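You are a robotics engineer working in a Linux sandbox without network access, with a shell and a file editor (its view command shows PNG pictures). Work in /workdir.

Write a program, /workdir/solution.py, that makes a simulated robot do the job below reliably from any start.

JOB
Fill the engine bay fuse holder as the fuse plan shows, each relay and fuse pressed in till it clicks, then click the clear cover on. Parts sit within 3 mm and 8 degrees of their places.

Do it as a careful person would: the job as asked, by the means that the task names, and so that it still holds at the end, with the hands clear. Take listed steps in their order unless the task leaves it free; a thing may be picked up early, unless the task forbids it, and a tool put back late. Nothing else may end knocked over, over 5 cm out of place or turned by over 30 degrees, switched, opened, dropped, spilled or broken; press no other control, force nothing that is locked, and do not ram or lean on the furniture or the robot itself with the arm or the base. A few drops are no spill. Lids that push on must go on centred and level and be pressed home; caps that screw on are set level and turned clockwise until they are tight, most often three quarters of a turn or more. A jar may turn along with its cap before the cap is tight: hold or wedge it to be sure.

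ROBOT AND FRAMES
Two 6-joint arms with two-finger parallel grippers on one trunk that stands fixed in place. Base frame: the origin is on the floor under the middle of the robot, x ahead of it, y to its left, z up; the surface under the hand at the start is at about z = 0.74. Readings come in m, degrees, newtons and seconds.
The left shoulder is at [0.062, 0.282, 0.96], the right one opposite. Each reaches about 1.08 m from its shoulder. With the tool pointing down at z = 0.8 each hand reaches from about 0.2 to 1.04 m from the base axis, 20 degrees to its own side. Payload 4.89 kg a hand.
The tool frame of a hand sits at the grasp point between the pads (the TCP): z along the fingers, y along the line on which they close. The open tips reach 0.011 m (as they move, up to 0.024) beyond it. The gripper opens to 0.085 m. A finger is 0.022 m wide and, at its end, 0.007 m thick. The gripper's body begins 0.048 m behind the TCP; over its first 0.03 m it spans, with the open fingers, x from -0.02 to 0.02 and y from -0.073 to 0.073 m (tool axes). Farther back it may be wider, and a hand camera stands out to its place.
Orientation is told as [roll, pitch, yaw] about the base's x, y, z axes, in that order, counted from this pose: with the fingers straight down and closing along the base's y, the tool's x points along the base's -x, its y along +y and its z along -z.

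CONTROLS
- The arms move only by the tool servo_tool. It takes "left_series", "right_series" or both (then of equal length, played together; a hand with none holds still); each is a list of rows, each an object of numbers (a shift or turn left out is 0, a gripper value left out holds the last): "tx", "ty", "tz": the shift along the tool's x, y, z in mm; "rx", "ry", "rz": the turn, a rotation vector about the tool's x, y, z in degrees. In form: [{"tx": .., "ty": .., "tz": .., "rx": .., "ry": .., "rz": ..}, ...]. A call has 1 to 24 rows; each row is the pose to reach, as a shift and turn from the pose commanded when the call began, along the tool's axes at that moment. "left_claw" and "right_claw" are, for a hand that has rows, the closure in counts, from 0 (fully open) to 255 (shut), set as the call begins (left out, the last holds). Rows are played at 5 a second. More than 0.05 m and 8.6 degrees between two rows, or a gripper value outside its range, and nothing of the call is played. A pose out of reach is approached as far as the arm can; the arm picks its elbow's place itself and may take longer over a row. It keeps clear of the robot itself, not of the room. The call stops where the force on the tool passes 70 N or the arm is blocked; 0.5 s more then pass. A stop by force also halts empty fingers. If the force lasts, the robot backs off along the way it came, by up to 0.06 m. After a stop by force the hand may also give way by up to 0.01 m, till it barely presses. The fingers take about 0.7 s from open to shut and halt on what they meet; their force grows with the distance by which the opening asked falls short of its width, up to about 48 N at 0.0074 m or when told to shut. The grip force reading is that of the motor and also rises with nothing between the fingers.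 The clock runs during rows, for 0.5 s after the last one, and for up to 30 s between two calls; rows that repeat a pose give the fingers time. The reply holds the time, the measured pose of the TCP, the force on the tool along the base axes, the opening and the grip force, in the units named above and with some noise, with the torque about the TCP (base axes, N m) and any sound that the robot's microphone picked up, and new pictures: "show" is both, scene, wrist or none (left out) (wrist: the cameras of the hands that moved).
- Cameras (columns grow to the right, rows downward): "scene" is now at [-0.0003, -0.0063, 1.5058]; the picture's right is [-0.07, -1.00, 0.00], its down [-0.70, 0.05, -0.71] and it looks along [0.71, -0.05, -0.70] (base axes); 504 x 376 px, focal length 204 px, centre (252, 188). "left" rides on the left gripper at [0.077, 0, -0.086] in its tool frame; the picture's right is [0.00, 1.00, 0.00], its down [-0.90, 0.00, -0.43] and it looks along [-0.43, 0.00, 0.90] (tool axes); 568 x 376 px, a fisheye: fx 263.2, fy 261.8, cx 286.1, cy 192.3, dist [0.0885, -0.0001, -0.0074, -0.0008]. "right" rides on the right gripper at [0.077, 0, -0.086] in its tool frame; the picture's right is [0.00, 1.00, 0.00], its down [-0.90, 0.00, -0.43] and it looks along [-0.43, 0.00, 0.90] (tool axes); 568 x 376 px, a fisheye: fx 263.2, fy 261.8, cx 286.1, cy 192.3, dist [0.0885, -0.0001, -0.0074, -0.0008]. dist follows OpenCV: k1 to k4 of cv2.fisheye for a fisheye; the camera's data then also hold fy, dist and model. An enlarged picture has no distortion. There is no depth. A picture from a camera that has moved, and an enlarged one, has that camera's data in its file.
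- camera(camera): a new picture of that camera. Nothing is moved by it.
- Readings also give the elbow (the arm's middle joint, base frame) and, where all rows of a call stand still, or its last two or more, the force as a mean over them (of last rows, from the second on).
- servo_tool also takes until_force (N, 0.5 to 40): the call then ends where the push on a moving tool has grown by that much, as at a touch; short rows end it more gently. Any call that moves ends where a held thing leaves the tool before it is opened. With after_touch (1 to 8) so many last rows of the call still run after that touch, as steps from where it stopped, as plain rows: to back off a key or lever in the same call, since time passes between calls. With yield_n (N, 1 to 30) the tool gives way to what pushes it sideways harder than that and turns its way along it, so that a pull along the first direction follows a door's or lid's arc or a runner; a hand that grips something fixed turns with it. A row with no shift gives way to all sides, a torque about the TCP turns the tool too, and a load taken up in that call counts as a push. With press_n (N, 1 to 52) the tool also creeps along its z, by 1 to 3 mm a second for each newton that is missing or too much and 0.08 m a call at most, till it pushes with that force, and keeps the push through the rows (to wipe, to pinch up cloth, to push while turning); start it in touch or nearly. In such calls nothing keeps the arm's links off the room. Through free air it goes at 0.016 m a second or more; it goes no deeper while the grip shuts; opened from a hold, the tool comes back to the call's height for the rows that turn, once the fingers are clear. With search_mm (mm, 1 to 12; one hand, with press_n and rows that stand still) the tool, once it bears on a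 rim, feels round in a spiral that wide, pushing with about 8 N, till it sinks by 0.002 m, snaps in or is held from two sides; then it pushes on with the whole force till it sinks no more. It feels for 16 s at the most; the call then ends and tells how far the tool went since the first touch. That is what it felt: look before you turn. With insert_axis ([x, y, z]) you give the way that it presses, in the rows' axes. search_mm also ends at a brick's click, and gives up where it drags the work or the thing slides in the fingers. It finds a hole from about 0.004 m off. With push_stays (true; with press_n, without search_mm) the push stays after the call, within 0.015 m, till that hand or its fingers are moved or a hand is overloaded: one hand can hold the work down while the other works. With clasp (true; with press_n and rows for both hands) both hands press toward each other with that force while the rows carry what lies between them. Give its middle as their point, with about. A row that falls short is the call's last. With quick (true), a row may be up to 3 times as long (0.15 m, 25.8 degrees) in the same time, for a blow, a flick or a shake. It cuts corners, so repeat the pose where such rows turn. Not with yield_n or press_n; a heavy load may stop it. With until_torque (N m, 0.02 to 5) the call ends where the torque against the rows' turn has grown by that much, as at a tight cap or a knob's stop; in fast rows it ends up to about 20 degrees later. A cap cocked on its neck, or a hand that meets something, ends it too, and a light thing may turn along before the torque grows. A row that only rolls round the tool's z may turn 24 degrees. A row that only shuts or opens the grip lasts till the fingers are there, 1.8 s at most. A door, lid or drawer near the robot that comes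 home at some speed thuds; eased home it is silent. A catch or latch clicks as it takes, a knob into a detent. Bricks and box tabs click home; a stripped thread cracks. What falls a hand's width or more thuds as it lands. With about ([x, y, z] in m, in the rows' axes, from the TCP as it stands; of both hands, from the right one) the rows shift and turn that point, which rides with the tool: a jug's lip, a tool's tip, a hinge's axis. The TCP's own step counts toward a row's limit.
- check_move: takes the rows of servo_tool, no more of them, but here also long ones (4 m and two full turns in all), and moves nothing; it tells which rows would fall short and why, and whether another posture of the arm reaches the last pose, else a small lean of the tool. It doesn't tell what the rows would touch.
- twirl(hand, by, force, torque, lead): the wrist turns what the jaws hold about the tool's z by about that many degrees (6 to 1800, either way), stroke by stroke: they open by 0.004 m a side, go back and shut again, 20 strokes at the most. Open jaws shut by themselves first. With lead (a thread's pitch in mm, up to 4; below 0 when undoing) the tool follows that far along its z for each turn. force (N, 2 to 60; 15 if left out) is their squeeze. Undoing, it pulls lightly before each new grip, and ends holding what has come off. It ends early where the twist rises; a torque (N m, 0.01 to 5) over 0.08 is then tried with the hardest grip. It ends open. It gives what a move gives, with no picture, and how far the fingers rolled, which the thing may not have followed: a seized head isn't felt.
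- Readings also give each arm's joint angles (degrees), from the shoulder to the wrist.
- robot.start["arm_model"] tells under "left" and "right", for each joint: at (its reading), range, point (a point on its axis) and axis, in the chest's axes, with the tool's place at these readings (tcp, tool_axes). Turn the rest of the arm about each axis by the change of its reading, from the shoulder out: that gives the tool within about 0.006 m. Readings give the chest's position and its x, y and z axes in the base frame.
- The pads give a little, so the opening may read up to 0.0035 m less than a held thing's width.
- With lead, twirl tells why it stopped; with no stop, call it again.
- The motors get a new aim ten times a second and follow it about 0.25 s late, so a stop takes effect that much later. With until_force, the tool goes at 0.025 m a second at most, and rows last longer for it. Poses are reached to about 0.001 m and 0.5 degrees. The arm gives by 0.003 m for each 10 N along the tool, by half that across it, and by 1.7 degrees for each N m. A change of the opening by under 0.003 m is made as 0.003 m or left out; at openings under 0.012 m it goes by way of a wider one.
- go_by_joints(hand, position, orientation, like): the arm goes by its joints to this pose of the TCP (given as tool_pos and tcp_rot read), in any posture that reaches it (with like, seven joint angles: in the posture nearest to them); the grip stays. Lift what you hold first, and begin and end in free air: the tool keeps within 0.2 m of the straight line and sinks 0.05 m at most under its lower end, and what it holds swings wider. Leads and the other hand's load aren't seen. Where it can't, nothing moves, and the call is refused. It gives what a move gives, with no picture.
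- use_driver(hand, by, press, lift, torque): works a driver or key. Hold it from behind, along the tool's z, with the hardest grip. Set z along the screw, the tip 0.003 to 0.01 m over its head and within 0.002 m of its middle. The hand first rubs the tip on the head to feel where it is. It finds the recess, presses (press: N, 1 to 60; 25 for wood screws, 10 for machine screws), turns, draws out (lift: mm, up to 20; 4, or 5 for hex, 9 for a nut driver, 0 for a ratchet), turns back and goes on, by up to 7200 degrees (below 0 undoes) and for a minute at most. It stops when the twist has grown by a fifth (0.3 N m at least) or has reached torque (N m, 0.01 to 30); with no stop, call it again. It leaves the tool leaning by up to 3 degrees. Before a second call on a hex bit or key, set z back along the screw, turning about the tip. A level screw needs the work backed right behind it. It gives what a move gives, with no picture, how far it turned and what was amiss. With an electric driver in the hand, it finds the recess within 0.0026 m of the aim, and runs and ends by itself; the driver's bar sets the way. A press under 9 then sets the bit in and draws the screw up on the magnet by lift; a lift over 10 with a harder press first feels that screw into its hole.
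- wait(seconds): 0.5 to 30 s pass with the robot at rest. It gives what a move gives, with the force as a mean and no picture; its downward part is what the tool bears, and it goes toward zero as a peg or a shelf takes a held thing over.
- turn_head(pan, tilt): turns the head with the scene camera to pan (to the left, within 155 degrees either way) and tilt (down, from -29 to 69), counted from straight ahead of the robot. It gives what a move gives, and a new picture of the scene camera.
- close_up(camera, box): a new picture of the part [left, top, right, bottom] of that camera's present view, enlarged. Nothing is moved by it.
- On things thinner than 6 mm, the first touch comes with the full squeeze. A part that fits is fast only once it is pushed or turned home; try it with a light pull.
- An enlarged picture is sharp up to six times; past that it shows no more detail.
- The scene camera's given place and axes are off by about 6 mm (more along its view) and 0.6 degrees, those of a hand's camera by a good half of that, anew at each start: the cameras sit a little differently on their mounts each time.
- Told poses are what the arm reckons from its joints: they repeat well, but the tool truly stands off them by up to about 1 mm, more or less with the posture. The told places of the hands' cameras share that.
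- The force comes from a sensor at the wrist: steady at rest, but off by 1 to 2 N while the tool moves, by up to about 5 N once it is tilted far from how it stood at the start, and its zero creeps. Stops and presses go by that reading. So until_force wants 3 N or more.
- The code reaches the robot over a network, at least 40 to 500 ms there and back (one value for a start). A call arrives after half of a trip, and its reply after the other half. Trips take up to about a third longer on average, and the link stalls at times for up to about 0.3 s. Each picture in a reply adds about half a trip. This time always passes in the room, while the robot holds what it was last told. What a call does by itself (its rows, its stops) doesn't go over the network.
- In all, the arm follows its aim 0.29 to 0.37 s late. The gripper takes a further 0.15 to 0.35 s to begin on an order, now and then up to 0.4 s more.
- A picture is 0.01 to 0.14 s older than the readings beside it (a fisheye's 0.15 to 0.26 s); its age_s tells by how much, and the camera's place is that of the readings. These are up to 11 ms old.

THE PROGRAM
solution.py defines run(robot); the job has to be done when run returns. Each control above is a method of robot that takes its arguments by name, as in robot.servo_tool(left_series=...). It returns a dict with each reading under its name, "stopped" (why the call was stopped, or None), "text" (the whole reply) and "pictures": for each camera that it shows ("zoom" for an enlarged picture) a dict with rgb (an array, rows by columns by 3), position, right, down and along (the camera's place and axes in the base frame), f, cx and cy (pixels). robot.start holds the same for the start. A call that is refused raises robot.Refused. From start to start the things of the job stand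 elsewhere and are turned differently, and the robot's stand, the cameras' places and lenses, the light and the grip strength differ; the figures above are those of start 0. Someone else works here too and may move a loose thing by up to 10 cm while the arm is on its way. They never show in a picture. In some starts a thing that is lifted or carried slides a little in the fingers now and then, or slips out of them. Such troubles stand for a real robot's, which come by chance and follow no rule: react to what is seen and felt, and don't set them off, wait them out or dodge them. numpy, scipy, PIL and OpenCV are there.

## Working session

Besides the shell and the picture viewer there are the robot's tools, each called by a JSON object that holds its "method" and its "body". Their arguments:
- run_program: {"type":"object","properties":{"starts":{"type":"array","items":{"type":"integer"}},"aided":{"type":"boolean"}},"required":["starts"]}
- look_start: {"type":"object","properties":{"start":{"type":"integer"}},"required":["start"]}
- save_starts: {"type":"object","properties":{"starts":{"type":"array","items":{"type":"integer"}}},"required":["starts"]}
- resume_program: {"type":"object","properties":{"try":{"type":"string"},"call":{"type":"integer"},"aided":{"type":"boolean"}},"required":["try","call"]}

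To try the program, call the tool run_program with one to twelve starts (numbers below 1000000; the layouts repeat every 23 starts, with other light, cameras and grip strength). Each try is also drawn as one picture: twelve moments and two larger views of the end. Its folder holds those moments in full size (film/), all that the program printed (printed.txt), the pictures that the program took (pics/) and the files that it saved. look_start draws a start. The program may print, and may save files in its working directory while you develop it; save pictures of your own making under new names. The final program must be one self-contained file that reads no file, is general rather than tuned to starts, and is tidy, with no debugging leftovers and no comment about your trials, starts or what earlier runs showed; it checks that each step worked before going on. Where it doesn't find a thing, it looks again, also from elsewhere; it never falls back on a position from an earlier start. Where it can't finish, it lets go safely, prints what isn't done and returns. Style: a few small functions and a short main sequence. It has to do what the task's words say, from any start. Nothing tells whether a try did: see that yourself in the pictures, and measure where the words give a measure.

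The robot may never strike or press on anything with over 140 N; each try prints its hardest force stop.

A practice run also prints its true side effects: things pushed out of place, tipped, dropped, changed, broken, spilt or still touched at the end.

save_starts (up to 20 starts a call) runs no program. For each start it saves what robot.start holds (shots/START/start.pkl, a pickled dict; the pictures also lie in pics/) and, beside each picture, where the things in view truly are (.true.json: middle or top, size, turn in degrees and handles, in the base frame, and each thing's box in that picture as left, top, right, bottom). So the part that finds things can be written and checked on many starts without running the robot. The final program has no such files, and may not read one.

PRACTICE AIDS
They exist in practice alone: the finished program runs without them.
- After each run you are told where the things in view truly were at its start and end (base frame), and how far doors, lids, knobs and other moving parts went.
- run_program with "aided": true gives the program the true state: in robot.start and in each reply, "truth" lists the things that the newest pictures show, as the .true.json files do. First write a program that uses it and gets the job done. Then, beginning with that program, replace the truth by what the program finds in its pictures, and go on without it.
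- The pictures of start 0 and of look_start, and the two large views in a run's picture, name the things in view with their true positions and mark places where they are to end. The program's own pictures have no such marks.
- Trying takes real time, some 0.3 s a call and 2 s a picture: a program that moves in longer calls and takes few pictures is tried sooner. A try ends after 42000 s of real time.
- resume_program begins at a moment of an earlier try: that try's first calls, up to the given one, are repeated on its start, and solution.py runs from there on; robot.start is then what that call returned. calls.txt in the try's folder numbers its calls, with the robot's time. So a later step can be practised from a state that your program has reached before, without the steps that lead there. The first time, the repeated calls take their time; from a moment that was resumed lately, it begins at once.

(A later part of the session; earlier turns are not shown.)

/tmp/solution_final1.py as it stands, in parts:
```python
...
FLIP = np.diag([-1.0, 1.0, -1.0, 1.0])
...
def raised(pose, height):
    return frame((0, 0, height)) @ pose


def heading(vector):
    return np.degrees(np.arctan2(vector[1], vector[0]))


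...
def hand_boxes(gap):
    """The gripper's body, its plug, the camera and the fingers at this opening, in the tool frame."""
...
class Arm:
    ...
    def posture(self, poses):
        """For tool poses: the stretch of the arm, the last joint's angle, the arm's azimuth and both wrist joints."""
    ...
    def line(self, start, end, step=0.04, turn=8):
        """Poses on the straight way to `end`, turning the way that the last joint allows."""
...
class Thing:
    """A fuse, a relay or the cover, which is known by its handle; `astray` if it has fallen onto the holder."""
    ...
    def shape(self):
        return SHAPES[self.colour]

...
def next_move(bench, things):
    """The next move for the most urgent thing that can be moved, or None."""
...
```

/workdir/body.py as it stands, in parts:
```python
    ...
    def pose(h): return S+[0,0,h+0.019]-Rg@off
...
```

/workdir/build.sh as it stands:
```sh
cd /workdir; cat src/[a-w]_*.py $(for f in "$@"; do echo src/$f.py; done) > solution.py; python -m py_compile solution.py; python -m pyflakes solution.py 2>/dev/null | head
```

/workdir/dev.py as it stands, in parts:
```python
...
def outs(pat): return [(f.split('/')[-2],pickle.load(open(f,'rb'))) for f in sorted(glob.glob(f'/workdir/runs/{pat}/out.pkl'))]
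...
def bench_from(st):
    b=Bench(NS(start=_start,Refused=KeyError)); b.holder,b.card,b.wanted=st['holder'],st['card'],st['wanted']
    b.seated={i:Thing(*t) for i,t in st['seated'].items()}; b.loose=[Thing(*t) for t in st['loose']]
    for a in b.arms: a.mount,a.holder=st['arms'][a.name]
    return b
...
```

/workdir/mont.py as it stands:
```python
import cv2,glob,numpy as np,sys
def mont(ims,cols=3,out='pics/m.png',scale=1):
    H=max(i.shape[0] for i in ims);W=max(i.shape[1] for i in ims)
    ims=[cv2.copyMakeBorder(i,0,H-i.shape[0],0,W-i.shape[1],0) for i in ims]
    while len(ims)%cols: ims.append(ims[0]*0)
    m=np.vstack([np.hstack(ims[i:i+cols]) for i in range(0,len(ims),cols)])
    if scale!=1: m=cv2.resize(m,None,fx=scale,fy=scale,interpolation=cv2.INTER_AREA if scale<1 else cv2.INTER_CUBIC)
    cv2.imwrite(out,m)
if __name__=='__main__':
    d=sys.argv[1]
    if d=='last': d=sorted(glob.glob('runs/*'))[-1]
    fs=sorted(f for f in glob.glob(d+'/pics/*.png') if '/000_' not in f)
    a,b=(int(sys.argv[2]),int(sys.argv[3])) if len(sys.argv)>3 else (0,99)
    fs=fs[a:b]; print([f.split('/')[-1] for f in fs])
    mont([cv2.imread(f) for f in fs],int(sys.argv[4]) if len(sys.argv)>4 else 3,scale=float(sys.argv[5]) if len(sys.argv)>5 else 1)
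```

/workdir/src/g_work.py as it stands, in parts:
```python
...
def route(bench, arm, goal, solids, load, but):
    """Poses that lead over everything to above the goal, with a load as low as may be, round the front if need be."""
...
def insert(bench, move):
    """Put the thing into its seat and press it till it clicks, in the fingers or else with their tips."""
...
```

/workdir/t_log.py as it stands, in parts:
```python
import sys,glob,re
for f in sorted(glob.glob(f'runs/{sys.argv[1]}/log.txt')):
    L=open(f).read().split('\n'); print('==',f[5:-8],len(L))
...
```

```bash
cd /workdir && ls runs/023_start21/film runs/023_start21 | tr '\n' ' '; cat > t_end.py <<'E'
import sys,glob,cv2,numpy as np
from mont import mont
ims=[]
for d in sorted(glob.glob(f'runs/{sys.argv[1]}')):
    im=cv2.imread(sorted(glob.glob(d+'/film/*.png'))[-1]); s=im.shape[1]/504
    g=cv2.blur(im.mean(2),(int(40*s),int(20*s))); r=g[int(195*s):int(235*s),int(200*s):int(300*s)]; y,x=np.unravel_index(r.argmin(),r.shape); y+=int(195*s); x+=int(200*s)
    c=cv2.resize(im[y-int(28*s):y+int(24*s),x-int(40*s):x+int(40*s)],(400,260),interpolation=cv2.INTER_CUBIC)
    cv2.putText(c,d.split('start')[1],(4,20),0,0.7,(0,255,255),2); ims.append(c)
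print(im.shape); mont(ims,4)
E
python t_end.py '023_*'
```

```text
runs/023_start21: calls.txt film film.png pics printed.txt solution.py  runs/023_start21/film: 00_0s.png 01_49s.png 02_104s.png 03_177s.png 04_274s.png 05_431s.png 06_605s.png 07_788s.png 08_973s.png 09_1202s.png 10_1490s.png 11_1795s.png (400, 640, 3)
```

View /workdir/pics/m.png

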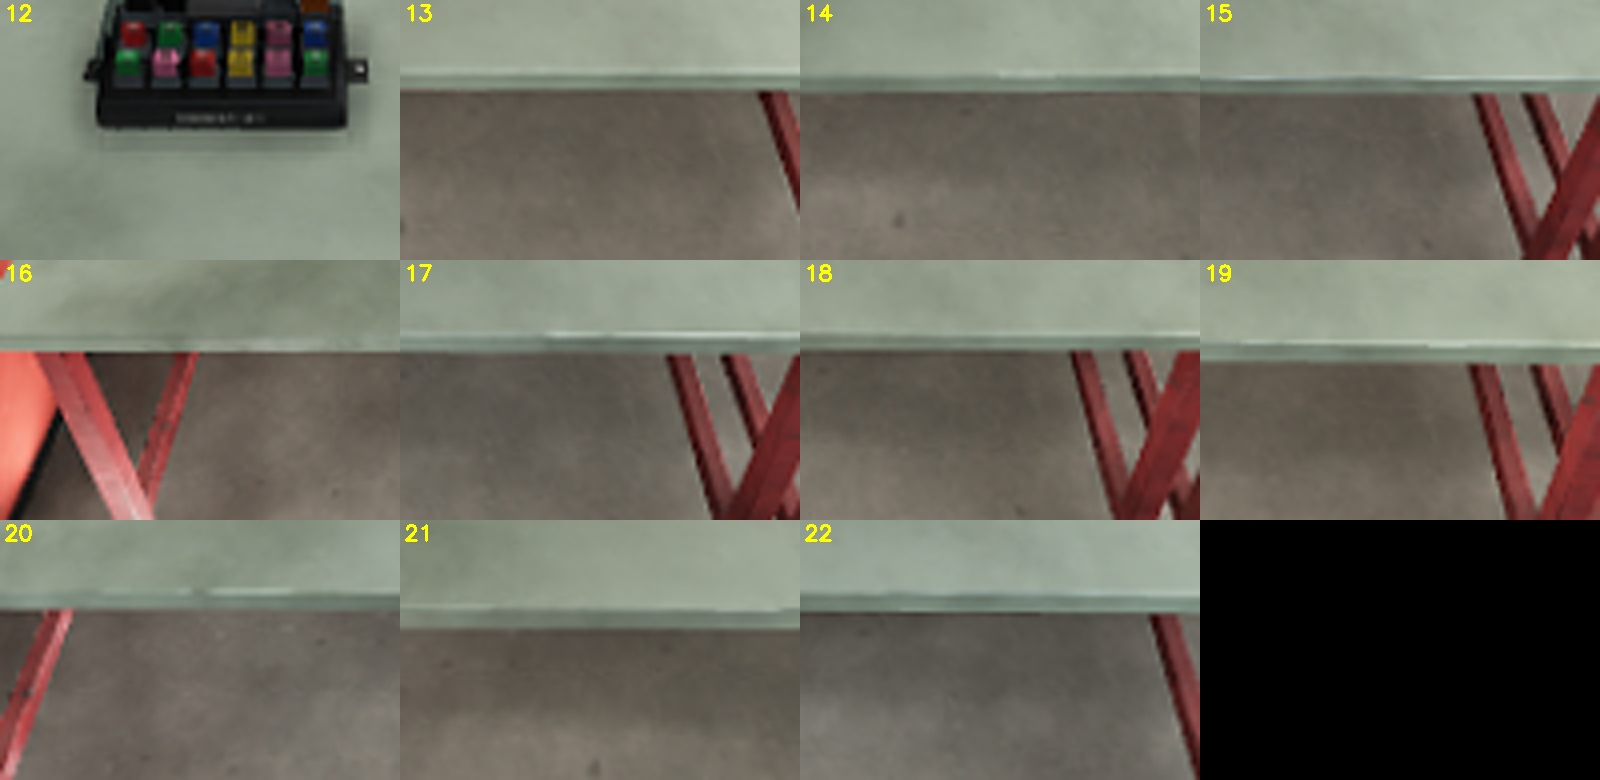

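```bash
cd /workdir && sed -i 's/s=im.shape\[1\]\/504/s=1/; s/int(195\*s):int(235\*s),int(200\*s):int(300\*s)/215:250,260:380/; s/y+=int(195\*s); x+=int(200\*s)/y+=215; x+=260/; s/y-int(28\*s):y+int(24\*s),x-int(40\*s):x+int(40\*s)/y-36:y+26,x-48:x+48/; s/(400,260)/(320,207)/' t_end.py && python t_end.py '023_*'
```

```text
(400, 640, 3)
```

View /workdir/pics/m.png

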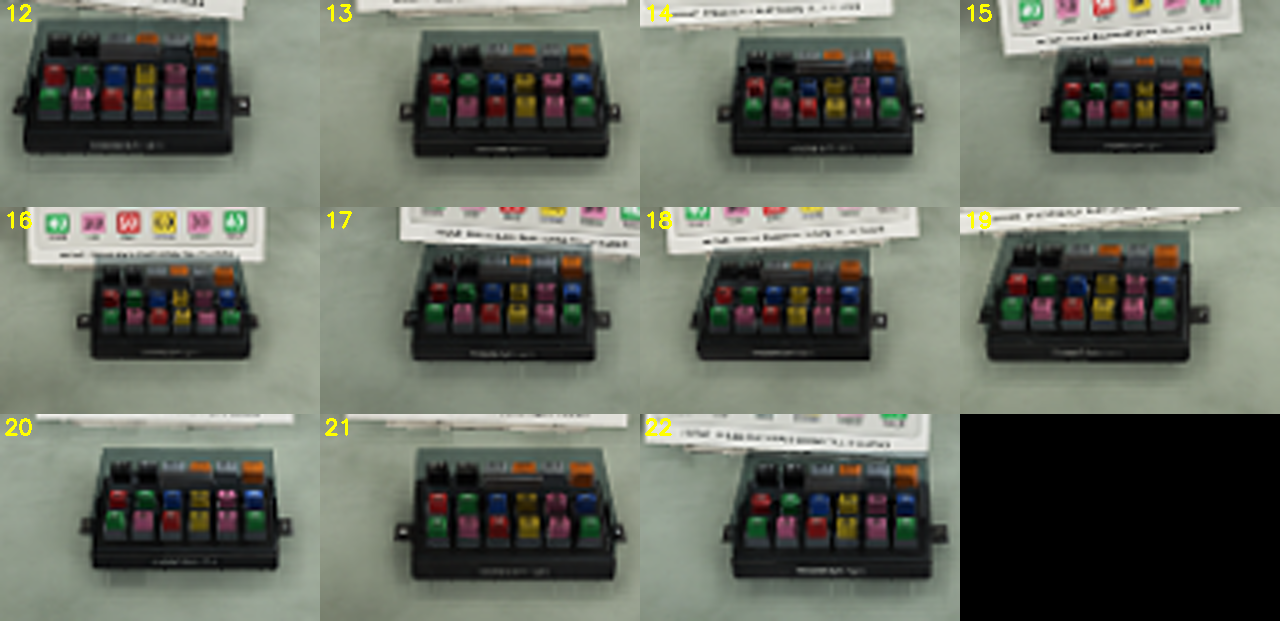

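```bash
cd /workdir && sh build.sh x_log
```

```text
(no output)
```

{"method": "run_program", "body": {"starts": [21,13], "aided": true}}

```text
start 21: the program ran to its end; ended at 1608 s after 612 calls; force stops 0; side effects: none; picture: runs/024_start21/film.png
truly, at the start (base frame, m): black cube relay middle [0.735, -0.375, 0.752], turned -47.0 degrees; black cube relay middle [0.653, -0.29, 0.752], turned 162.0 degrees; grey cube relay middle [0.843, -0.373, 0.752], turned -154.0 degrees; orange cube relay middle [0.734, -0.484, 0.752], turned -98.0 degrees; grey cube relay middle [0.747, -0.271, 0.752], turned 94.0 degrees; orange cube relay middle [0.704, -0.148, 0.752], turned -87.0 degrees; red cartridge fuse middle [0.679, 0.095, 0.748], turned -134.0 degrees; green cartridge fuse middle [0.757, 0.119, 0.748], turned -111.0 degrees; blue cartridge fuse middle [0.62, -0.026, 0.748], turned 126.0 degrees; yellow cartridge fuse middle [0.704, 0.411, 0.748], turned -62.0 degrees; pink cartridge fuse middle [0.693, -0.05, 0.748], turned 119.0 degrees; blue cartridge fuse middle [0.674, 0.175, 0.748], turned 1.0 degrees; green cartridge fuse middle [0.859, 0.34, 0.748], turned -34.0 degrees; pink cartridge fuse middle [0.684, 0.044, 0.748], turned -64.0 degrees; red cartridge fuse middle [0.642, -0.207, 0.748], turned 159.0 degrees; yellow cartridge fuse middle [0.912, 0.102, 0.748], turned 84.0 degrees
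truly, at the end (base frame, m): black cube relay middle [0.912, 0.021, 0.792], turned -90.0 degrees; black cube relay middle [0.912, -0.015, 0.792], turned -90.0 degrees; grey cube relay middle [0.912, -0.125, 0.792], turned -90.0 degrees; orange cube relay middle [0.912, -0.088, 0.792], turned -90.0 degrees; grey cube relay middle [0.912, -0.052, 0.792], turned -90.0 degrees; orange cube relay middle [0.912, -0.162, 0.792], turned -90.0 degrees; red cartridge fuse middle [0.862, 0.021, 0.79], turned -89.0 degrees; green cartridge fuse middle [0.818, -0.161, 0.79], turned -90.0 degrees; blue cartridge fuse middle [0.862, -0.052, 0.79], turned -90.0 degrees; yellow cartridge fuse middle [0.818, -0.088, 0.79], turned -90.0 degrees; pink cartridge fuse middle [0.862, -0.125, 0.79], turned -90.0 degrees; blue cartridge fuse middle [0.862, -0.161, 0.79], turned -90.0 degrees; green cartridge fuse middle [0.862, -0.015, 0.79], turned -90.0 degrees; pink cartridge fuse middle [0.818, -0.015, 0.79], turned -90.0 degrees; red cartridge fuse middle [0.818, -0.052, 0.79], turned -90.0 degrees; yellow cartridge fuse middle [0.862, -0.088, 0.79], turned -90.0 degrees
Looking again: the clear cover does not enter its seat.
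The holder is filled and the cover is on.
55 lines 1 mishaps 0 slips

start 13: the program ran to its end; ended at 1685 s after 601 calls; force stops 0; side effects: none; picture: runs/024_start13/film.png
truly, at the start (base frame, m): black cube relay middle [0.685, -0.09, 0.752], turned 6.0 degrees; black cube relay middle [0.658, -0.262, 0.752], turned -7.0 degrees; grey cube relay middle [0.714, -0.249, 0.752], turned 144.0 degrees; orange cube relay middle [0.682, 0.036, 0.752], turned 168.0 degrees; grey cube relay middle [0.716, -0.466, 0.752], turned -59.0 degrees; orange cube relay middle [0.761, -0.105, 0.752], turned -95.0 degrees; red cartridge fuse middle [0.726, 0.32, 0.748], turned -110.0 degrees; green cartridge fuse middle [1.056, 0.313, 0.748], turned -100.0 degrees; blue cartridge fuse middle [0.7, 0.265, 0.748], turned -116.0 degrees; yellow cartridge fuse middle [0.743, 0.068, 0.748], turned -156.0 degrees; pink cartridge fuse middle [0.795, 0.273, 0.748], turned 121.0 degrees; blue cartridge fuse middle [0.81, 0.389, 0.748], turned 169.0 degrees; green cartridge fuse middle [0.819, 0.148, 0.748], turned 152.0 degrees; pink cartridge fuse middle [0.63, 0.248, 0.748], turned -120.0 degrees; red cartridge fuse middle [0.963, 0.12, 0.748], turned 7.0 degrees; yellow cartridge fuse middle [0.706, 0.183, 0.748], turned -176.0 degrees
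truly, at the end (base frame, m): black cube relay middle [0.912, 0.071, 0.792], turned -90.0 degrees; black cube relay middle [0.912, 0.034, 0.792], turned -90.0 degrees; grey cube relay middle [0.912, -0.075, 0.792], turned -90.0 degrees; orange cube relay middle [0.912, -0.038, 0.792], turned -90.0 degrees; grey cube relay middle [0.912, -0.002, 0.792], turned -90.0 degrees; orange cube relay middle [0.912, -0.111, 0.792], turned -90.0 degrees; red cartridge fuse middle [0.862, 0.071, 0.79], turned -91.0 degrees; green cartridge fuse middle [0.818, 0.071, 0.79], turned -90.0 degrees; blue cartridge fuse middle [0.862, -0.002, 0.79], turned -90.0 degrees; yellow cartridge fuse middle [0.862, -0.038, 0.79], turned -90.0 degrees; pink cartridge fuse middle [0.818, -0.075, 0.79], turned -90.0 degrees; blue cartridge fuse middle [0.862, -0.111, 0.79], turned -91.0 degrees; green cartridge fuse middle [0.862, 0.035, 0.79], turned -90.0 degrees; pink cartridge fuse middle [0.818, 0.035, 0.791], turned -90.0 degrees; red cartridge fuse middle [0.818, -0.002, 0.79], turned -90.0 degrees; yellow cartridge fuse middle [0.818, -0.038, 0.79], turned -90.0 degrees
Looking again: the right arm was held up: stopped in row 13 (right hand): the held thing left the tool; the commanded pose is now the measured one.
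The holder is filled and the cover is on.
53 lines 1 mishaps 2 slips
```

```bash
cd /workdir && cp /tmp/solution_final1.py solution.py; grep -h " clear " runs/024_start21/log.txt | sed -E 's/ +/ /g; s/\| off [0-9. ]+//g' | cut -c1-170; python - <<'E'
L=[l.split() for l in open('runs/023_start21/calls.txt') if l[0].isdigit()]
c=[int(l[0]) for l in L if l[3]=='close_up']
runs=[]; s=0
for i in range(1,len(c)+1):
    if i==len(c) or c[i]-c[i-1]>5:
        if i-s>=4: runs.append((c[s],c[i-1],i-s))
        s=i
print(runs)
last=[r for r in runs if r[2]>=8][-1][0]
print(' ; '.join(f"{l[0]} {l[1]} {l[3][:5]}" for l in L if last-22<=int(l[0])<=last+1))
E
```

```text
560 r clear I18 40 | s 1.28 | seen 1.3 0 | low 14.4 g 0.1 | p14 13.7 | srch 13.2 | low -11.4 g 0.1 | MISHAP
597 r clear I18 40 | s 1.16 | seen 0.7 0 | low 6.3 g 0.1 | p14 6.0 | p24 5.7 | p34 4.8 * 
[(4, 68, 23), (249, 277, 11), (437, 461, 9), (600, 621, 9), (648, 660, 5), (671, 693, 9)]
649 1662.1 servo ; 650 1662.3 close ; 651 1667.6 servo ; 652 1669.0 servo ; 653 1674.5 servo ; 654 1675.8 servo ; 655 1675.9 close ; 656 1678.7 servo ; 657 1678.8 close ; 658 1685.0 servo ; 659 1686.3 servo ; 660 1686.4 close ; 661 1689.3 servo ; 662 1691.1 servo ; 663 1695.9 servo ; 664 1701.5 servo ; 665 1705.5 servo ; 666 1707.0 servo ; 667 1712.3 servo ; 668 1713.6 servo ; 669 1718.8 servo ; 670 1720.1 servo ; 671 1720.2 close ; 672 1723.8 servo
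```

```bash
cd /workdir && cat > /tmp/t2.py <<'E'
import sys; sys.path.insert(0,'/workdir')
from dev import *
(name,L),=outs('024_start21')
e=[e for e in L if e['tag']=='inspect' and e['colours']==['clear']][0]; t=Thing(*e['found'][0][:2])
b=bench_from(e['state']); b.loose=[t]; arm=b.arms[1]
for a in b.arms: a.pose=a.aim=a.home
print(t.pose[:3,3].round(3),round(heading(t.pose[:,0])),'holder',b.holder[:3,3].round(3),'card',b.card[:3,3].round(3),round(heading(b.card[:,0])))
m=next_move(b,[t]); arm.pose=t.pose@m.grip; print(m.grip.round(3)[:3])
way=route(b,arm,raised(m.goal@m.grip,0.017),np.array([*hand_boxes(0.0139),*m.load]),m.load,t)
P=arm.line(arm.pose,way[0],0.02)+way; print(len(P))
for p in P[::2]:
    s,tw,az,j=arm.posture(p); print(p[:3,3].round(3),Rotation.from_matrix((p@FLIP)[:3,:3]).as_euler('xyz',degrees=True).round(),round(s,3),round(tw),round(az),j[:,2].round(2))
E
python /tmp/t2.py; cat > src/y_diag.py <<'E'
def run(robot):
    s=robot.start
    print({k:s[k] for k in s if k.startswith('right_')}, s.get('stopped'), [l for l in s.get('text','').split('\n') if not l.startswith(('left','right_','chest','head'))])
    robot.close_up(camera='scene',box=[215,130,355,235]); robot.camera(camera='right')
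E
sh build.sh y_diag
```

```text
[ 1.024 -0.425  0.799] 63 holder [ 0.864 -0.071  0.74 ] card [ 1.105 -0.048  0.74 ] -3
[[ 0.766 -0.     0.643 -0.014]
 [-0.    -1.     0.     0.   ]
 [ 0.643 -0.    -0.766  0.02 ]]
15
[ 1.017 -0.438  0.839] [   0.   40. -117.] 0.794 -100 -19 [1.02 1.01]
[ 1.017 -0.438  0.878] [   0.   40. -117.] 0.798 -100 -19 [1.06 1.05]
[ 1.017 -0.438  0.898] [   0.   40. -117.] 0.8 -100 -19 [1.08 1.07]
[ 0.987 -0.367  0.898] [   0.   40. -111.] 0.774 -98 -15 [1.08 1.07]
[ 0.956 -0.297  0.898] [   0.   40. -106.] 0.752 -97 -11 [1.08 1.08]
[ 0.925 -0.226  0.898] [   0.   40. -101.] 0.736 -96 -6 [1.08 1.08]
[ 0.895 -0.156  0.898] [  0.  40. -95.] 0.726 -95 -2 [1.08 1.08]
[ 0.864 -0.086  0.898] [  0.  40. -90.] 0.722 -94 3 [1.08 1.08]
```

{"method": "resume_program", "body": {"try": "023_start21", "call": 663, "aided": true}}

```text
start 21: the program ran to its end; ended at 1696 s after 2 calls; force stops 0; side effects: fb cover is still touched; picture: runs/025_start21/film.png
truly, at the start (base frame, m): black cube relay middle [0.735, -0.375, 0.752], turned -47.0 degrees; black cube relay middle [0.653, -0.29, 0.752], turned 162.0 degrees; grey cube relay middle [0.843, -0.373, 0.752], turned -154.0 degrees; orange cube relay middle [0.734, -0.484, 0.752], turned -98.0 degrees; grey cube relay middle [0.747, -0.271, 0.752], turned 94.0 degrees; orange cube relay middle [0.704, -0.148, 0.752], turned -87.0 degrees; red cartridge fuse middle [0.679, 0.095, 0.748], turned -134.0 degrees; green cartridge fuse middle [0.757, 0.119, 0.748], turned -111.0 degrees; blue cartridge fuse middle [0.62, -0.026, 0.748], turned 126.0 degrees; yellow cartridge fuse middle [0.704, 0.411, 0.748], turned -62.0 degrees; pink cartridge fuse middle [0.693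, -0.05, 0.748], turned 119.0 degrees; blue cartridge fuse middle [0.674, 0.175, 0.748], turned 1.0 degrees; green cartridge fuse middle [0.859, 0.34, 0.748], turned -34.0 degrees; pink cartridge fuse middle [0.684, 0.044, 0.748], turned -64.0 degrees; red cartridge fuse middle [0.642, -0.207, 0.748], turned 159.0 degrees; yellow cartridge fuse middle [0.912, 0.102, 0.748], turned 84.0 degrees
truly, at the end (base frame, m): black cube relay middle [0.912, 0.022, 0.792], turned -90.0 degrees; black cube relay middle [0.912, -0.015, 0.792], turned -90.0 degrees; grey cube relay middle [0.912, -0.125, 0.792], turned -90.0 degrees; orange cube relay middle [0.912, -0.088, 0.793], turned -90.0 degrees; grey cube relay middle [0.912, -0.051, 0.792], turned -90.0 degrees; orange cube relay middle [0.912, -0.162, 0.792], turned -90.0 degrees; red cartridge fuse middle [0.862, 0.021, 0.79], turned -90.0 degrees; green cartridge fuse middle [0.818, -0.161, 0.79], turned -90.0 degrees; blue cartridge fuse middle [0.862, -0.052, 0.79], turned -90.0 degrees; yellow cartridge fuse middle [0.818, -0.088, 0.79], turned -90.0 degrees; pink cartridge fuse middle [0.862, -0.125, 0.79], turned -90.0 degrees; blue cartridge fuse middle [0.862, -0.161, 0.79], turned -90.0 degrees; green cartridge fuse middle [0.862, -0.015, 0.79], turned -90.0 degrees; pink cartridge fuse middle [0.818, -0.015, 0.79], turned -90.0 degrees; red cartridge fuse middle [0.818, -0.052, 0.79], turned -90.0 degrees; yellow cartridge fuse middle [0.862, -0.088, 0.79], turned -90.0 degrees
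{'right_tool_pos': [0.8713, -0.1102, 0.8797], 'right_tcp_rot': [0.7, 39.0, -93.3], 'right_force': [2.5, -52.0, 29.4], 'right_mean force': [4.02, -52.06, 30.08], 'right_moment': [-0.43, 0.05, -1.73], 'right_finger_gap': 0.0157, 'right_finger_force': 60.2, 'right_joint angles': [1.8, 53.9, 0.0, 58.8, 117.7, 51.3, 97.0], 'right_elbow': [0.403, -0.402, 1.21]} None ['time_s: 1695.9', "right joints allow a turn about the tool's z of: [80.0, -270.0]"]
```

```bash
cd /workdir && sh build.sh && md5sum solution.py /tmp/solution_final1.py && wc -l src/*.py && cat build.sh && ls runs | tail -30
```

```text
83922ff76c18d2118eff70fa2ff9b9f1  solution.py
83922ff76c18d2118eff70fa2ff9b9f1  /tmp/solution_final1.py
  166 src/a_geom.py
  131 src/b_arm.py
  139 src/c_holder.py
   86 src/d_bench.py
  284 src/e_see.py
  157 src/f_plan.py
  266 src/g_work.py
   66 src/h_main.py
   82 src/x_aided.py
   32 src/x_collect.py
  100 src/x_log.py
   28 src/y_collect.py
    4 src/y_diag.py
   18 src/y_drop.py
   19 src/y_slip.py
 1578 total
cd /workdir; cat src/[a-w]_*.py $(for f in "$@"; do echo src/$f.py; done) > solution.py; python -m py_compile solution.py; python -m pyflakes solution.py 2>/dev/null | head
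020_start4
020_start6
020_start9
021_start46
021_start47
021_start48
021_start49
021_start50
021_start51
021_start52
021_start53
021_start54
021_start55
021_start56
021_start57
022_start55
023_start12
023_start13
023_start14
023_start15
023_start16
023_start17
023_start18
023_start19
023_start20
023_start21
023_start22
024_start13
024_start21
025_start21
```

```bash
cd /workdir && cat src/a_geom.py src/b_arm.py
```

```text
"""Fill the engine bay fuse holder as its plan shows, then click the cover on.

Every part is brought upright on the table by one or two regrips, taken across its
thickness, and pressed into its socket until it clicks. Poses are 4 x 4 matrices in
the base frame; lengths are in metres and angles in degrees.
"""
import functools
import itertools
from collections import Counter
from contextlib import suppress
from dataclasses import dataclass, replace

import cv2
import numpy as np
from scipy.ndimage import binary_dilation, binary_fill_holes
from scipy.optimize import differential_evolution, least_squares, minimize
from scipy.spatial.transform import Rotation

TABLE = 0.74
UP = np.array([0.0, 0.0, 1.0])
FLIP = np.diag([-1.0, 1.0, -1.0, 1.0])
CORNERS = np.array(list(itertools.product((-1, 1), repeat=3)))


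# ---------------------------------------------------------------- geometry

def frame(p=(0, 0, 0), yaw=0, pitch=0, roll=0):
    (cr, cp, cy), (sr, sp, sy) = (f(np.radians([roll, pitch, yaw])) for f in (np.cos, np.sin))
    return np.array([[cy * cp, cy * sp * sr - sy * cr, cy * sp * cr + sy * sr, p[0]],
                     [sy * cp, sy * sp * sr + cy * cr, sy * sp * cr - cy * sr, p[1]],
                     [-sp, cp * sr, cp * cr, p[2]],
                     [0, 0, 0, 1.0]])


def inverse(pose):
    return np.linalg.inv(pose)


def apply(pose, points):
    return np.asarray(points) @ pose[:3, :3].T + pose[:3, 3]


def raised(pose, height):
    return frame((0, 0, height)) @ pose


def heading(vector):
    return np.degrees(np.arctan2(vector[1], vector[0]))


def distance(a, b):
    return np.linalg.norm(a[:3, 3] - b[:3, 3])


def angle(a, b):
    return np.degrees(np.arccos(np.clip((np.sum(a[:3, :3] * b[:3, :3]) - 1) / 2, -1, 1)))


def nudge(v):
    """The small pose change given by a shift and a rotation vector in radians."""
    pose = frame(v[:3])
    pose[:3, :3] = Rotation.from_rotvec(v[3:]).as_matrix()
    return pose


def box(x, y, z):
    """A box from its ranges, as the matrix that maps the cube of side 2 onto it."""
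    ranges = np.array([x, y, z], float)
    return frame(ranges.mean(1)) @ np.diag([*np.abs(ranges[:, 1] - ranges[:, 0]) / 2, 1])


def clearance(these, those, enough=0.02):
    """The least gap between two sets of boxes by separating axes, up to `enough`."""
    a, b = np.reshape(these, (-1, 4, 4)), np.reshape(those, (-1, 4, 4))
    reach = [np.abs(s[:, :3, :3]).sum(2) for s in (a, b)]
    apart = np.abs(a[:, None, :3, 3] - b[None, :, :3, 3]) - reach[0][:, None] - reach[1][None]
    i, j = np.nonzero(apart.max(2) < enough)
    if not len(i):
        return enough
    ea, eb = a[i, :3, :3].transpose(0, 2, 1), b[j, :3, :3].transpose(0, 2, 1)
    edges = np.concatenate([ea, eb], 1)
    axes = np.concatenate([edges, np.cross(ea[:, :, None], eb[:, None]).reshape(-1, 9, 3)], 1)
    axes /= np.linalg.norm(axes, axis=2, keepdims=True) + 1e-12
    gap = np.abs(np.einsum("nij,nj->ni", axes, a[i, :3, 3] - b[j, :3, 3]))
    gap -= np.abs(axes @ edges.transpose(0, 2, 1)).sum(2)
    return min(enough, gap.max(1).min())


# ---------------------------------------------------------------- pictures

class View:
    """A pinhole picture, the pose of its camera, and the pixels to leave out when it is compared with another."""

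    def __init__(self, picture, mount=np.eye(4)):
        self.rgb = np.asarray(picture["rgb"], np.float32)
        self.f, self.centre = picture["f"], np.array([picture["cx"], picture["cy"]]) - 0.5
        axes = np.stack([picture[k] for k in ("right", "down", "along")], 1)
        self.told = frame(picture["position"])
        self.told[:3, :3] = Rotation.from_matrix(axes).as_matrix()
        self.pose = self.told @ mount
        self.blank = np.zeros(self.rgb.shape[:2], bool)

    def pixels(self):
        return np.moveaxis(np.indices(self.rgb.shape[:2])[::-1], 0, -1)

    def project(self, points):
        local = (np.asarray(points) - self.pose[:3, 3]) @ self.pose[:3, :3]
        return self.centre + self.f * local[..., :2] / np.maximum(local[..., 2:], 1e-3)

    def on_level(self, pixels, z):
        """Where the rays through these pixels meet the height z."""
        xy = (np.asarray(pixels) - self.centre) / self.f
        rays = np.concatenate([xy, np.ones_like(xy[..., :1])], -1) @ self.pose[:3, :3].T
        return self.pose[:3, 3] + rays * ((z - self.pose[2, 3]) / rays[..., 2])[..., None]

    def covered(self, boxes):
        """The pixels that show any of these boxes."""
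        mask = np.zeros(self.rgb.shape[:2], np.uint8)
        for solid in boxes:
            cv2.fillConvexPoly(mask, cv2.convexHull(self.project(apply(solid, CORNERS)).round().astype(np.int32)), 1)
        return mask > 0

    def sample(self, image, points):
        """The values of an image of this view at points in space."""
        return sample(image, self.project(points))

    def scale(self, point):
        """Pixels per metre at this point."""
        return self.f / ((point - self.pose[:3, 3]) @ self.pose[:3, 2])


def sample(image, pixels):
    where = pixels.reshape(-1, pixels.shape[-2], 2).astype(np.float32)
    values = cv2.remap(image.astype(np.float32, copy=False), where, None, cv2.INTER_LINEAR, borderValue=(np.nan,) * 4)
    return values.reshape(pixels.shape[:-1] + image.shape[2:])


def search(score, centre, span, step, yaws):
    """The place near `centre` and the yaw with the best score(places, yaw), as a pose, and that score."""
    xs, ys = (np.arange(-s, s + step / 2, step) for s in span)
    places = centre + np.array([(x, y, 0) for x in xs for y in ys])
    scores = np.array([score(places, yaw) for yaw in yaws])
    turn, place = np.unravel_index(scores.argmax(), scores.shape)

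    def moved(v):
        return places[place] + [v[0] * step, v[1] * step, 0], yaws[turn] + (yaws[1] - yaws[0]) * v[2]

    best = minimize(lambda v: -score(*moved(v)), np.zeros(3), method="Nelder-Mead",
                    options=dict(initial_simplex=np.vstack([np.zeros(3), np.eye(3) / 2]), xatol=0.03, fatol=1))
    return frame(*moved(best.x)), -best.fun


def zoom(robot, camera, wide, points, mount=np.eye(4)):
    """An enlarged view of the points; `wide` is the camera's present whole picture."""
    local = apply(inverse(View(wide, mount).pose), points)
    off_axis = np.linalg.norm(local[:, :2], axis=1, keepdims=True) + 1e-9
    spread = off_axis / np.maximum(local[:, 2:], 1e-3)
    if "dist" in wide:
        theta = np.arctan2(off_axis, local[:, 2:])
        spread = theta * (1 + sum(k * theta ** (2 * i + 2) for i, k in enumerate(wide["dist"])))
    pixels = [wide["cx"], wide["cy"]] + wide["f"] * spread * local[:, :2] / off_axis
    size = np.array(wide["rgb"].shape[1::-1])
    low, high = np.clip(pixels.min(0), 0, size - 40), np.clip(pixels.max(0), 40, size)
    reply = robot.close_up(camera=camera, box=[int(v) for v in (*low, *high)])
    return View(reply["pictures"]["zoom"], mount)


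# ---------------------------------------------------------------- the arms

FINGER, OPEN = 0.011, 0.085
SHOULDER = np.array([0.06, 0.42, 0.96])
WRIST_OFFSET, WRIST_LINK, HAND_LENGTH = 0.134, 0.1, 0.242
FOLD_LIMIT, STRETCH_LIMIT, TWIST_LIMIT = 0.32, 0.814, 176
CAMERA = np.array([0.077, 0.0, -0.086])


def tool_pose(p, yaw=0, pitch=0, roll=0):
    return frame(p, yaw, pitch, roll) @ FLIP


def tip_length(gap):
    """How far the fingers reach beyond the TCP at this opening."""
    return np.interp(gap, [0.02, 0.035, 0.052, 0.085], [0.024, 0.0232, 0.0205, 0.011])


@functools.cache
def hand_boxes(gap):
    """The gripper's body, its plug, the camera and the fingers at this opening, in the tool frame."""
    tip = tip_length(gap)
    boxes = [box((-0.02, 0.02), (-0.073, 0.073), (-0.1, -0.048)),
             box((-0.04, 0.04), (-0.04, 0.04), (-0.2, -0.092)),
             box((-0.06, -0.035), (-0.015, 0.015), (-0.125, -0.083)),
             frame(CAMERA, pitch=-25.5) @ box((-0.018, 0.018), (-0.018, 0.018), (-0.03, 0.006))]
    for side in (-1, 1):
        for half, thick, start, end in ((FINGER, 0.007, 0, 0.007), (FINGER, 0.014, 0.006, 0.036),
                                        (0.015, 0.027, 0.035, 0.055), (0.02, 0.038, 0.053, 0.075)):
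            boxes.append(box((-half, half), (side * gap / 2, side * (gap / 2 + thick)), (tip - end, tip - start)))
    return np.array(boxes)


class Blocked(Exception):
    """A move could not be planned or was stopped."""


class Arm:
    """One arm: `pose` is its tool as measured, `aim` as commanded, and `holder` the holder as this arm reckons it."""

    def __init__(self, robot, name):
        self.robot, self.name = robot, name
        self.side = 1 if name == "left" else -1
        self.shoulder = SHOULDER * [1, self.side, 1]
        self.home = tool_pose((0.45, self.side * 0.55, 1.02))
        self.wide = robot.start["pictures"][name]
        self.mount, self.holder = np.eye(4), None
        self.read(robot.start)
        self.aim = self.pose
        self.lens = inverse(self.pose) @ View(self.wide).told

    def read(self, reply):
        roll, pitch, yaw = reply[self.name + "_tcp_rot"]
        self.pose = tool_pose(reply[self.name + "_tool_pos"], yaw, pitch, roll)
        self.gap = reply[self.name + "_finger_gap"]
        self.force = np.array(reply[self.name + "_force"])
        return reply

    def posture(self, poses):
        """For tool poses: the stretch of the arm, the last joint's angle, the arm's azimuth and both wrist joints."""
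        along = poses[..., :3, 2]
        wrist = poses[..., :3, 3] - HAND_LENGTH * along
        out = wrist - self.shoulder
        radius = np.maximum(np.hypot(out[..., 0], out[..., 1]), 0.2)
        azimuth = np.arctan2(out[..., 1], out[..., 0]) + self.side * np.arcsin(WRIST_OFFSET / radius)
        across = np.stack([-np.sin(azimuth), np.cos(azimuth), 0 * azimuth], -1)
        link = np.cross(along, across)
        link /= np.linalg.norm(link, axis=-1, keepdims=True)
        inner = wrist - WRIST_LINK * link
        stretch = np.linalg.norm(inner + self.side * WRIST_OFFSET * across - self.shoulder, axis=-1)
        twist = np.degrees(np.arctan2(-np.sum(link * poses[..., :3, 1], -1), -np.sum(link * poses[..., :3, 0], -1)))
        return stretch, twist, np.degrees(azimuth), np.stack([wrist, inner], -2)

    def reaches(self, poses, spare=0.005):
        """Are all these tool poses within reach, with some to spare?"""
        stretch, twist, _, joints = self.posture(np.asarray(poses))
        return bool(FOLD_LIMIT + spare < stretch.min() and stretch.max() < STRETCH_LIMIT - spare
                    and np.abs(twist).max() < TWIST_LIMIT - 1000 * spare
                    and joints[..., 2].min() > TABLE + 0.1 + 2 * spare)

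    def drawn_in(self, pose):
        """The pose, brought nearer to the shoulder if the arm is too short for it."""
        while self.posture(pose)[0] > STRETCH_LIMIT - 0.002:
            pose = frame(apply(frame(yaw=self.posture(pose)[2]), (-0.003, 0, 0))) @ pose
        return pose

    def through(self, stops, *steps):
        """Poses on the straight ways from each stop to the next."""
        return [pose for start, end in zip(stops, stops[1:]) for pose in self.line(start, end, *steps)]

    def line(self, start, end, step=0.04, turn=8):
        """Poses on the straight way to `end`, turning the way that the last joint allows."""
        ends = []
        for pose in (start, end):
            roll, pitch, yaw = Rotation.from_matrix((pose @ FLIP)[:3, :3]).as_euler("xyz", degrees=True)
            _, twist, azimuth, _ = self.posture(pose)
            ends.append(np.array([*pose[:3, 3], yaw + 360 * round((azimuth + twist - yaw) / 360), pitch, roll]))
        change = ends[1] - ends[0]
        count = int(max(np.linalg.norm(change[:3]) / step, np.linalg.norm(change[3:]) / turn)) + 1
        return [tool_pose(v[:3], *v[3:]) for v in ends[0] + np.outer(np.arange(1, count + 1) / count, change)]

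    def play(self, poses, gap=None, **options):
        """Send the tool through the poses, setting the opening first if one is given."""
        if gap is not None:
            options[self.name + "_claw"] = int(np.clip((0.087 - gap) / 0.000346, 0, 255)) if gap else 255
        for first in range(0, len(poses), 24):
            chunk, rows = poses[first:first + 24], []
            for pose in chunk:
                local = inverse(self.aim) @ pose
                values = [*local[:3, 3] * 1000, *Rotation.from_matrix(local[:3, :3]).as_rotvec(degrees=True)]
                rows.append(dict(zip(("tx", "ty", "tz", "rx", "ry", "rz"), np.round(values, 3).tolist())))
            reply = self.read(self.robot.servo_tool(**{self.name + "_series": rows}, **options))
            cut_short = reply["stopped"] or "press_n" in options or distance(self.pose, chunk[-1]) > 0.02
            self.aim = self.pose if cut_short else chunk[-1]
            if cut_short:
                break
        return reply

    def go(self, poses, gap=None):
        """Play poses that should lie in free air."""
        stopped = self.play(poses, gap)["stopped"]
        if stopped or distance(self.pose, poses[-1]) > 0.02:
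            raise Blocked(f"the {self.name} arm was held up: {stopped}")

    def look(self, points):
        """An enlarged view of these points from where the hand is."""
        camera = self.pose @ self.lens
        wide = dict(self.wide, position=camera[:3, 3], right=camera[:3, 0], down=camera[:3, 1], along=camera[:3, 2])
        return zoom(self.robot, self.name, wide, points, self.mount)
```

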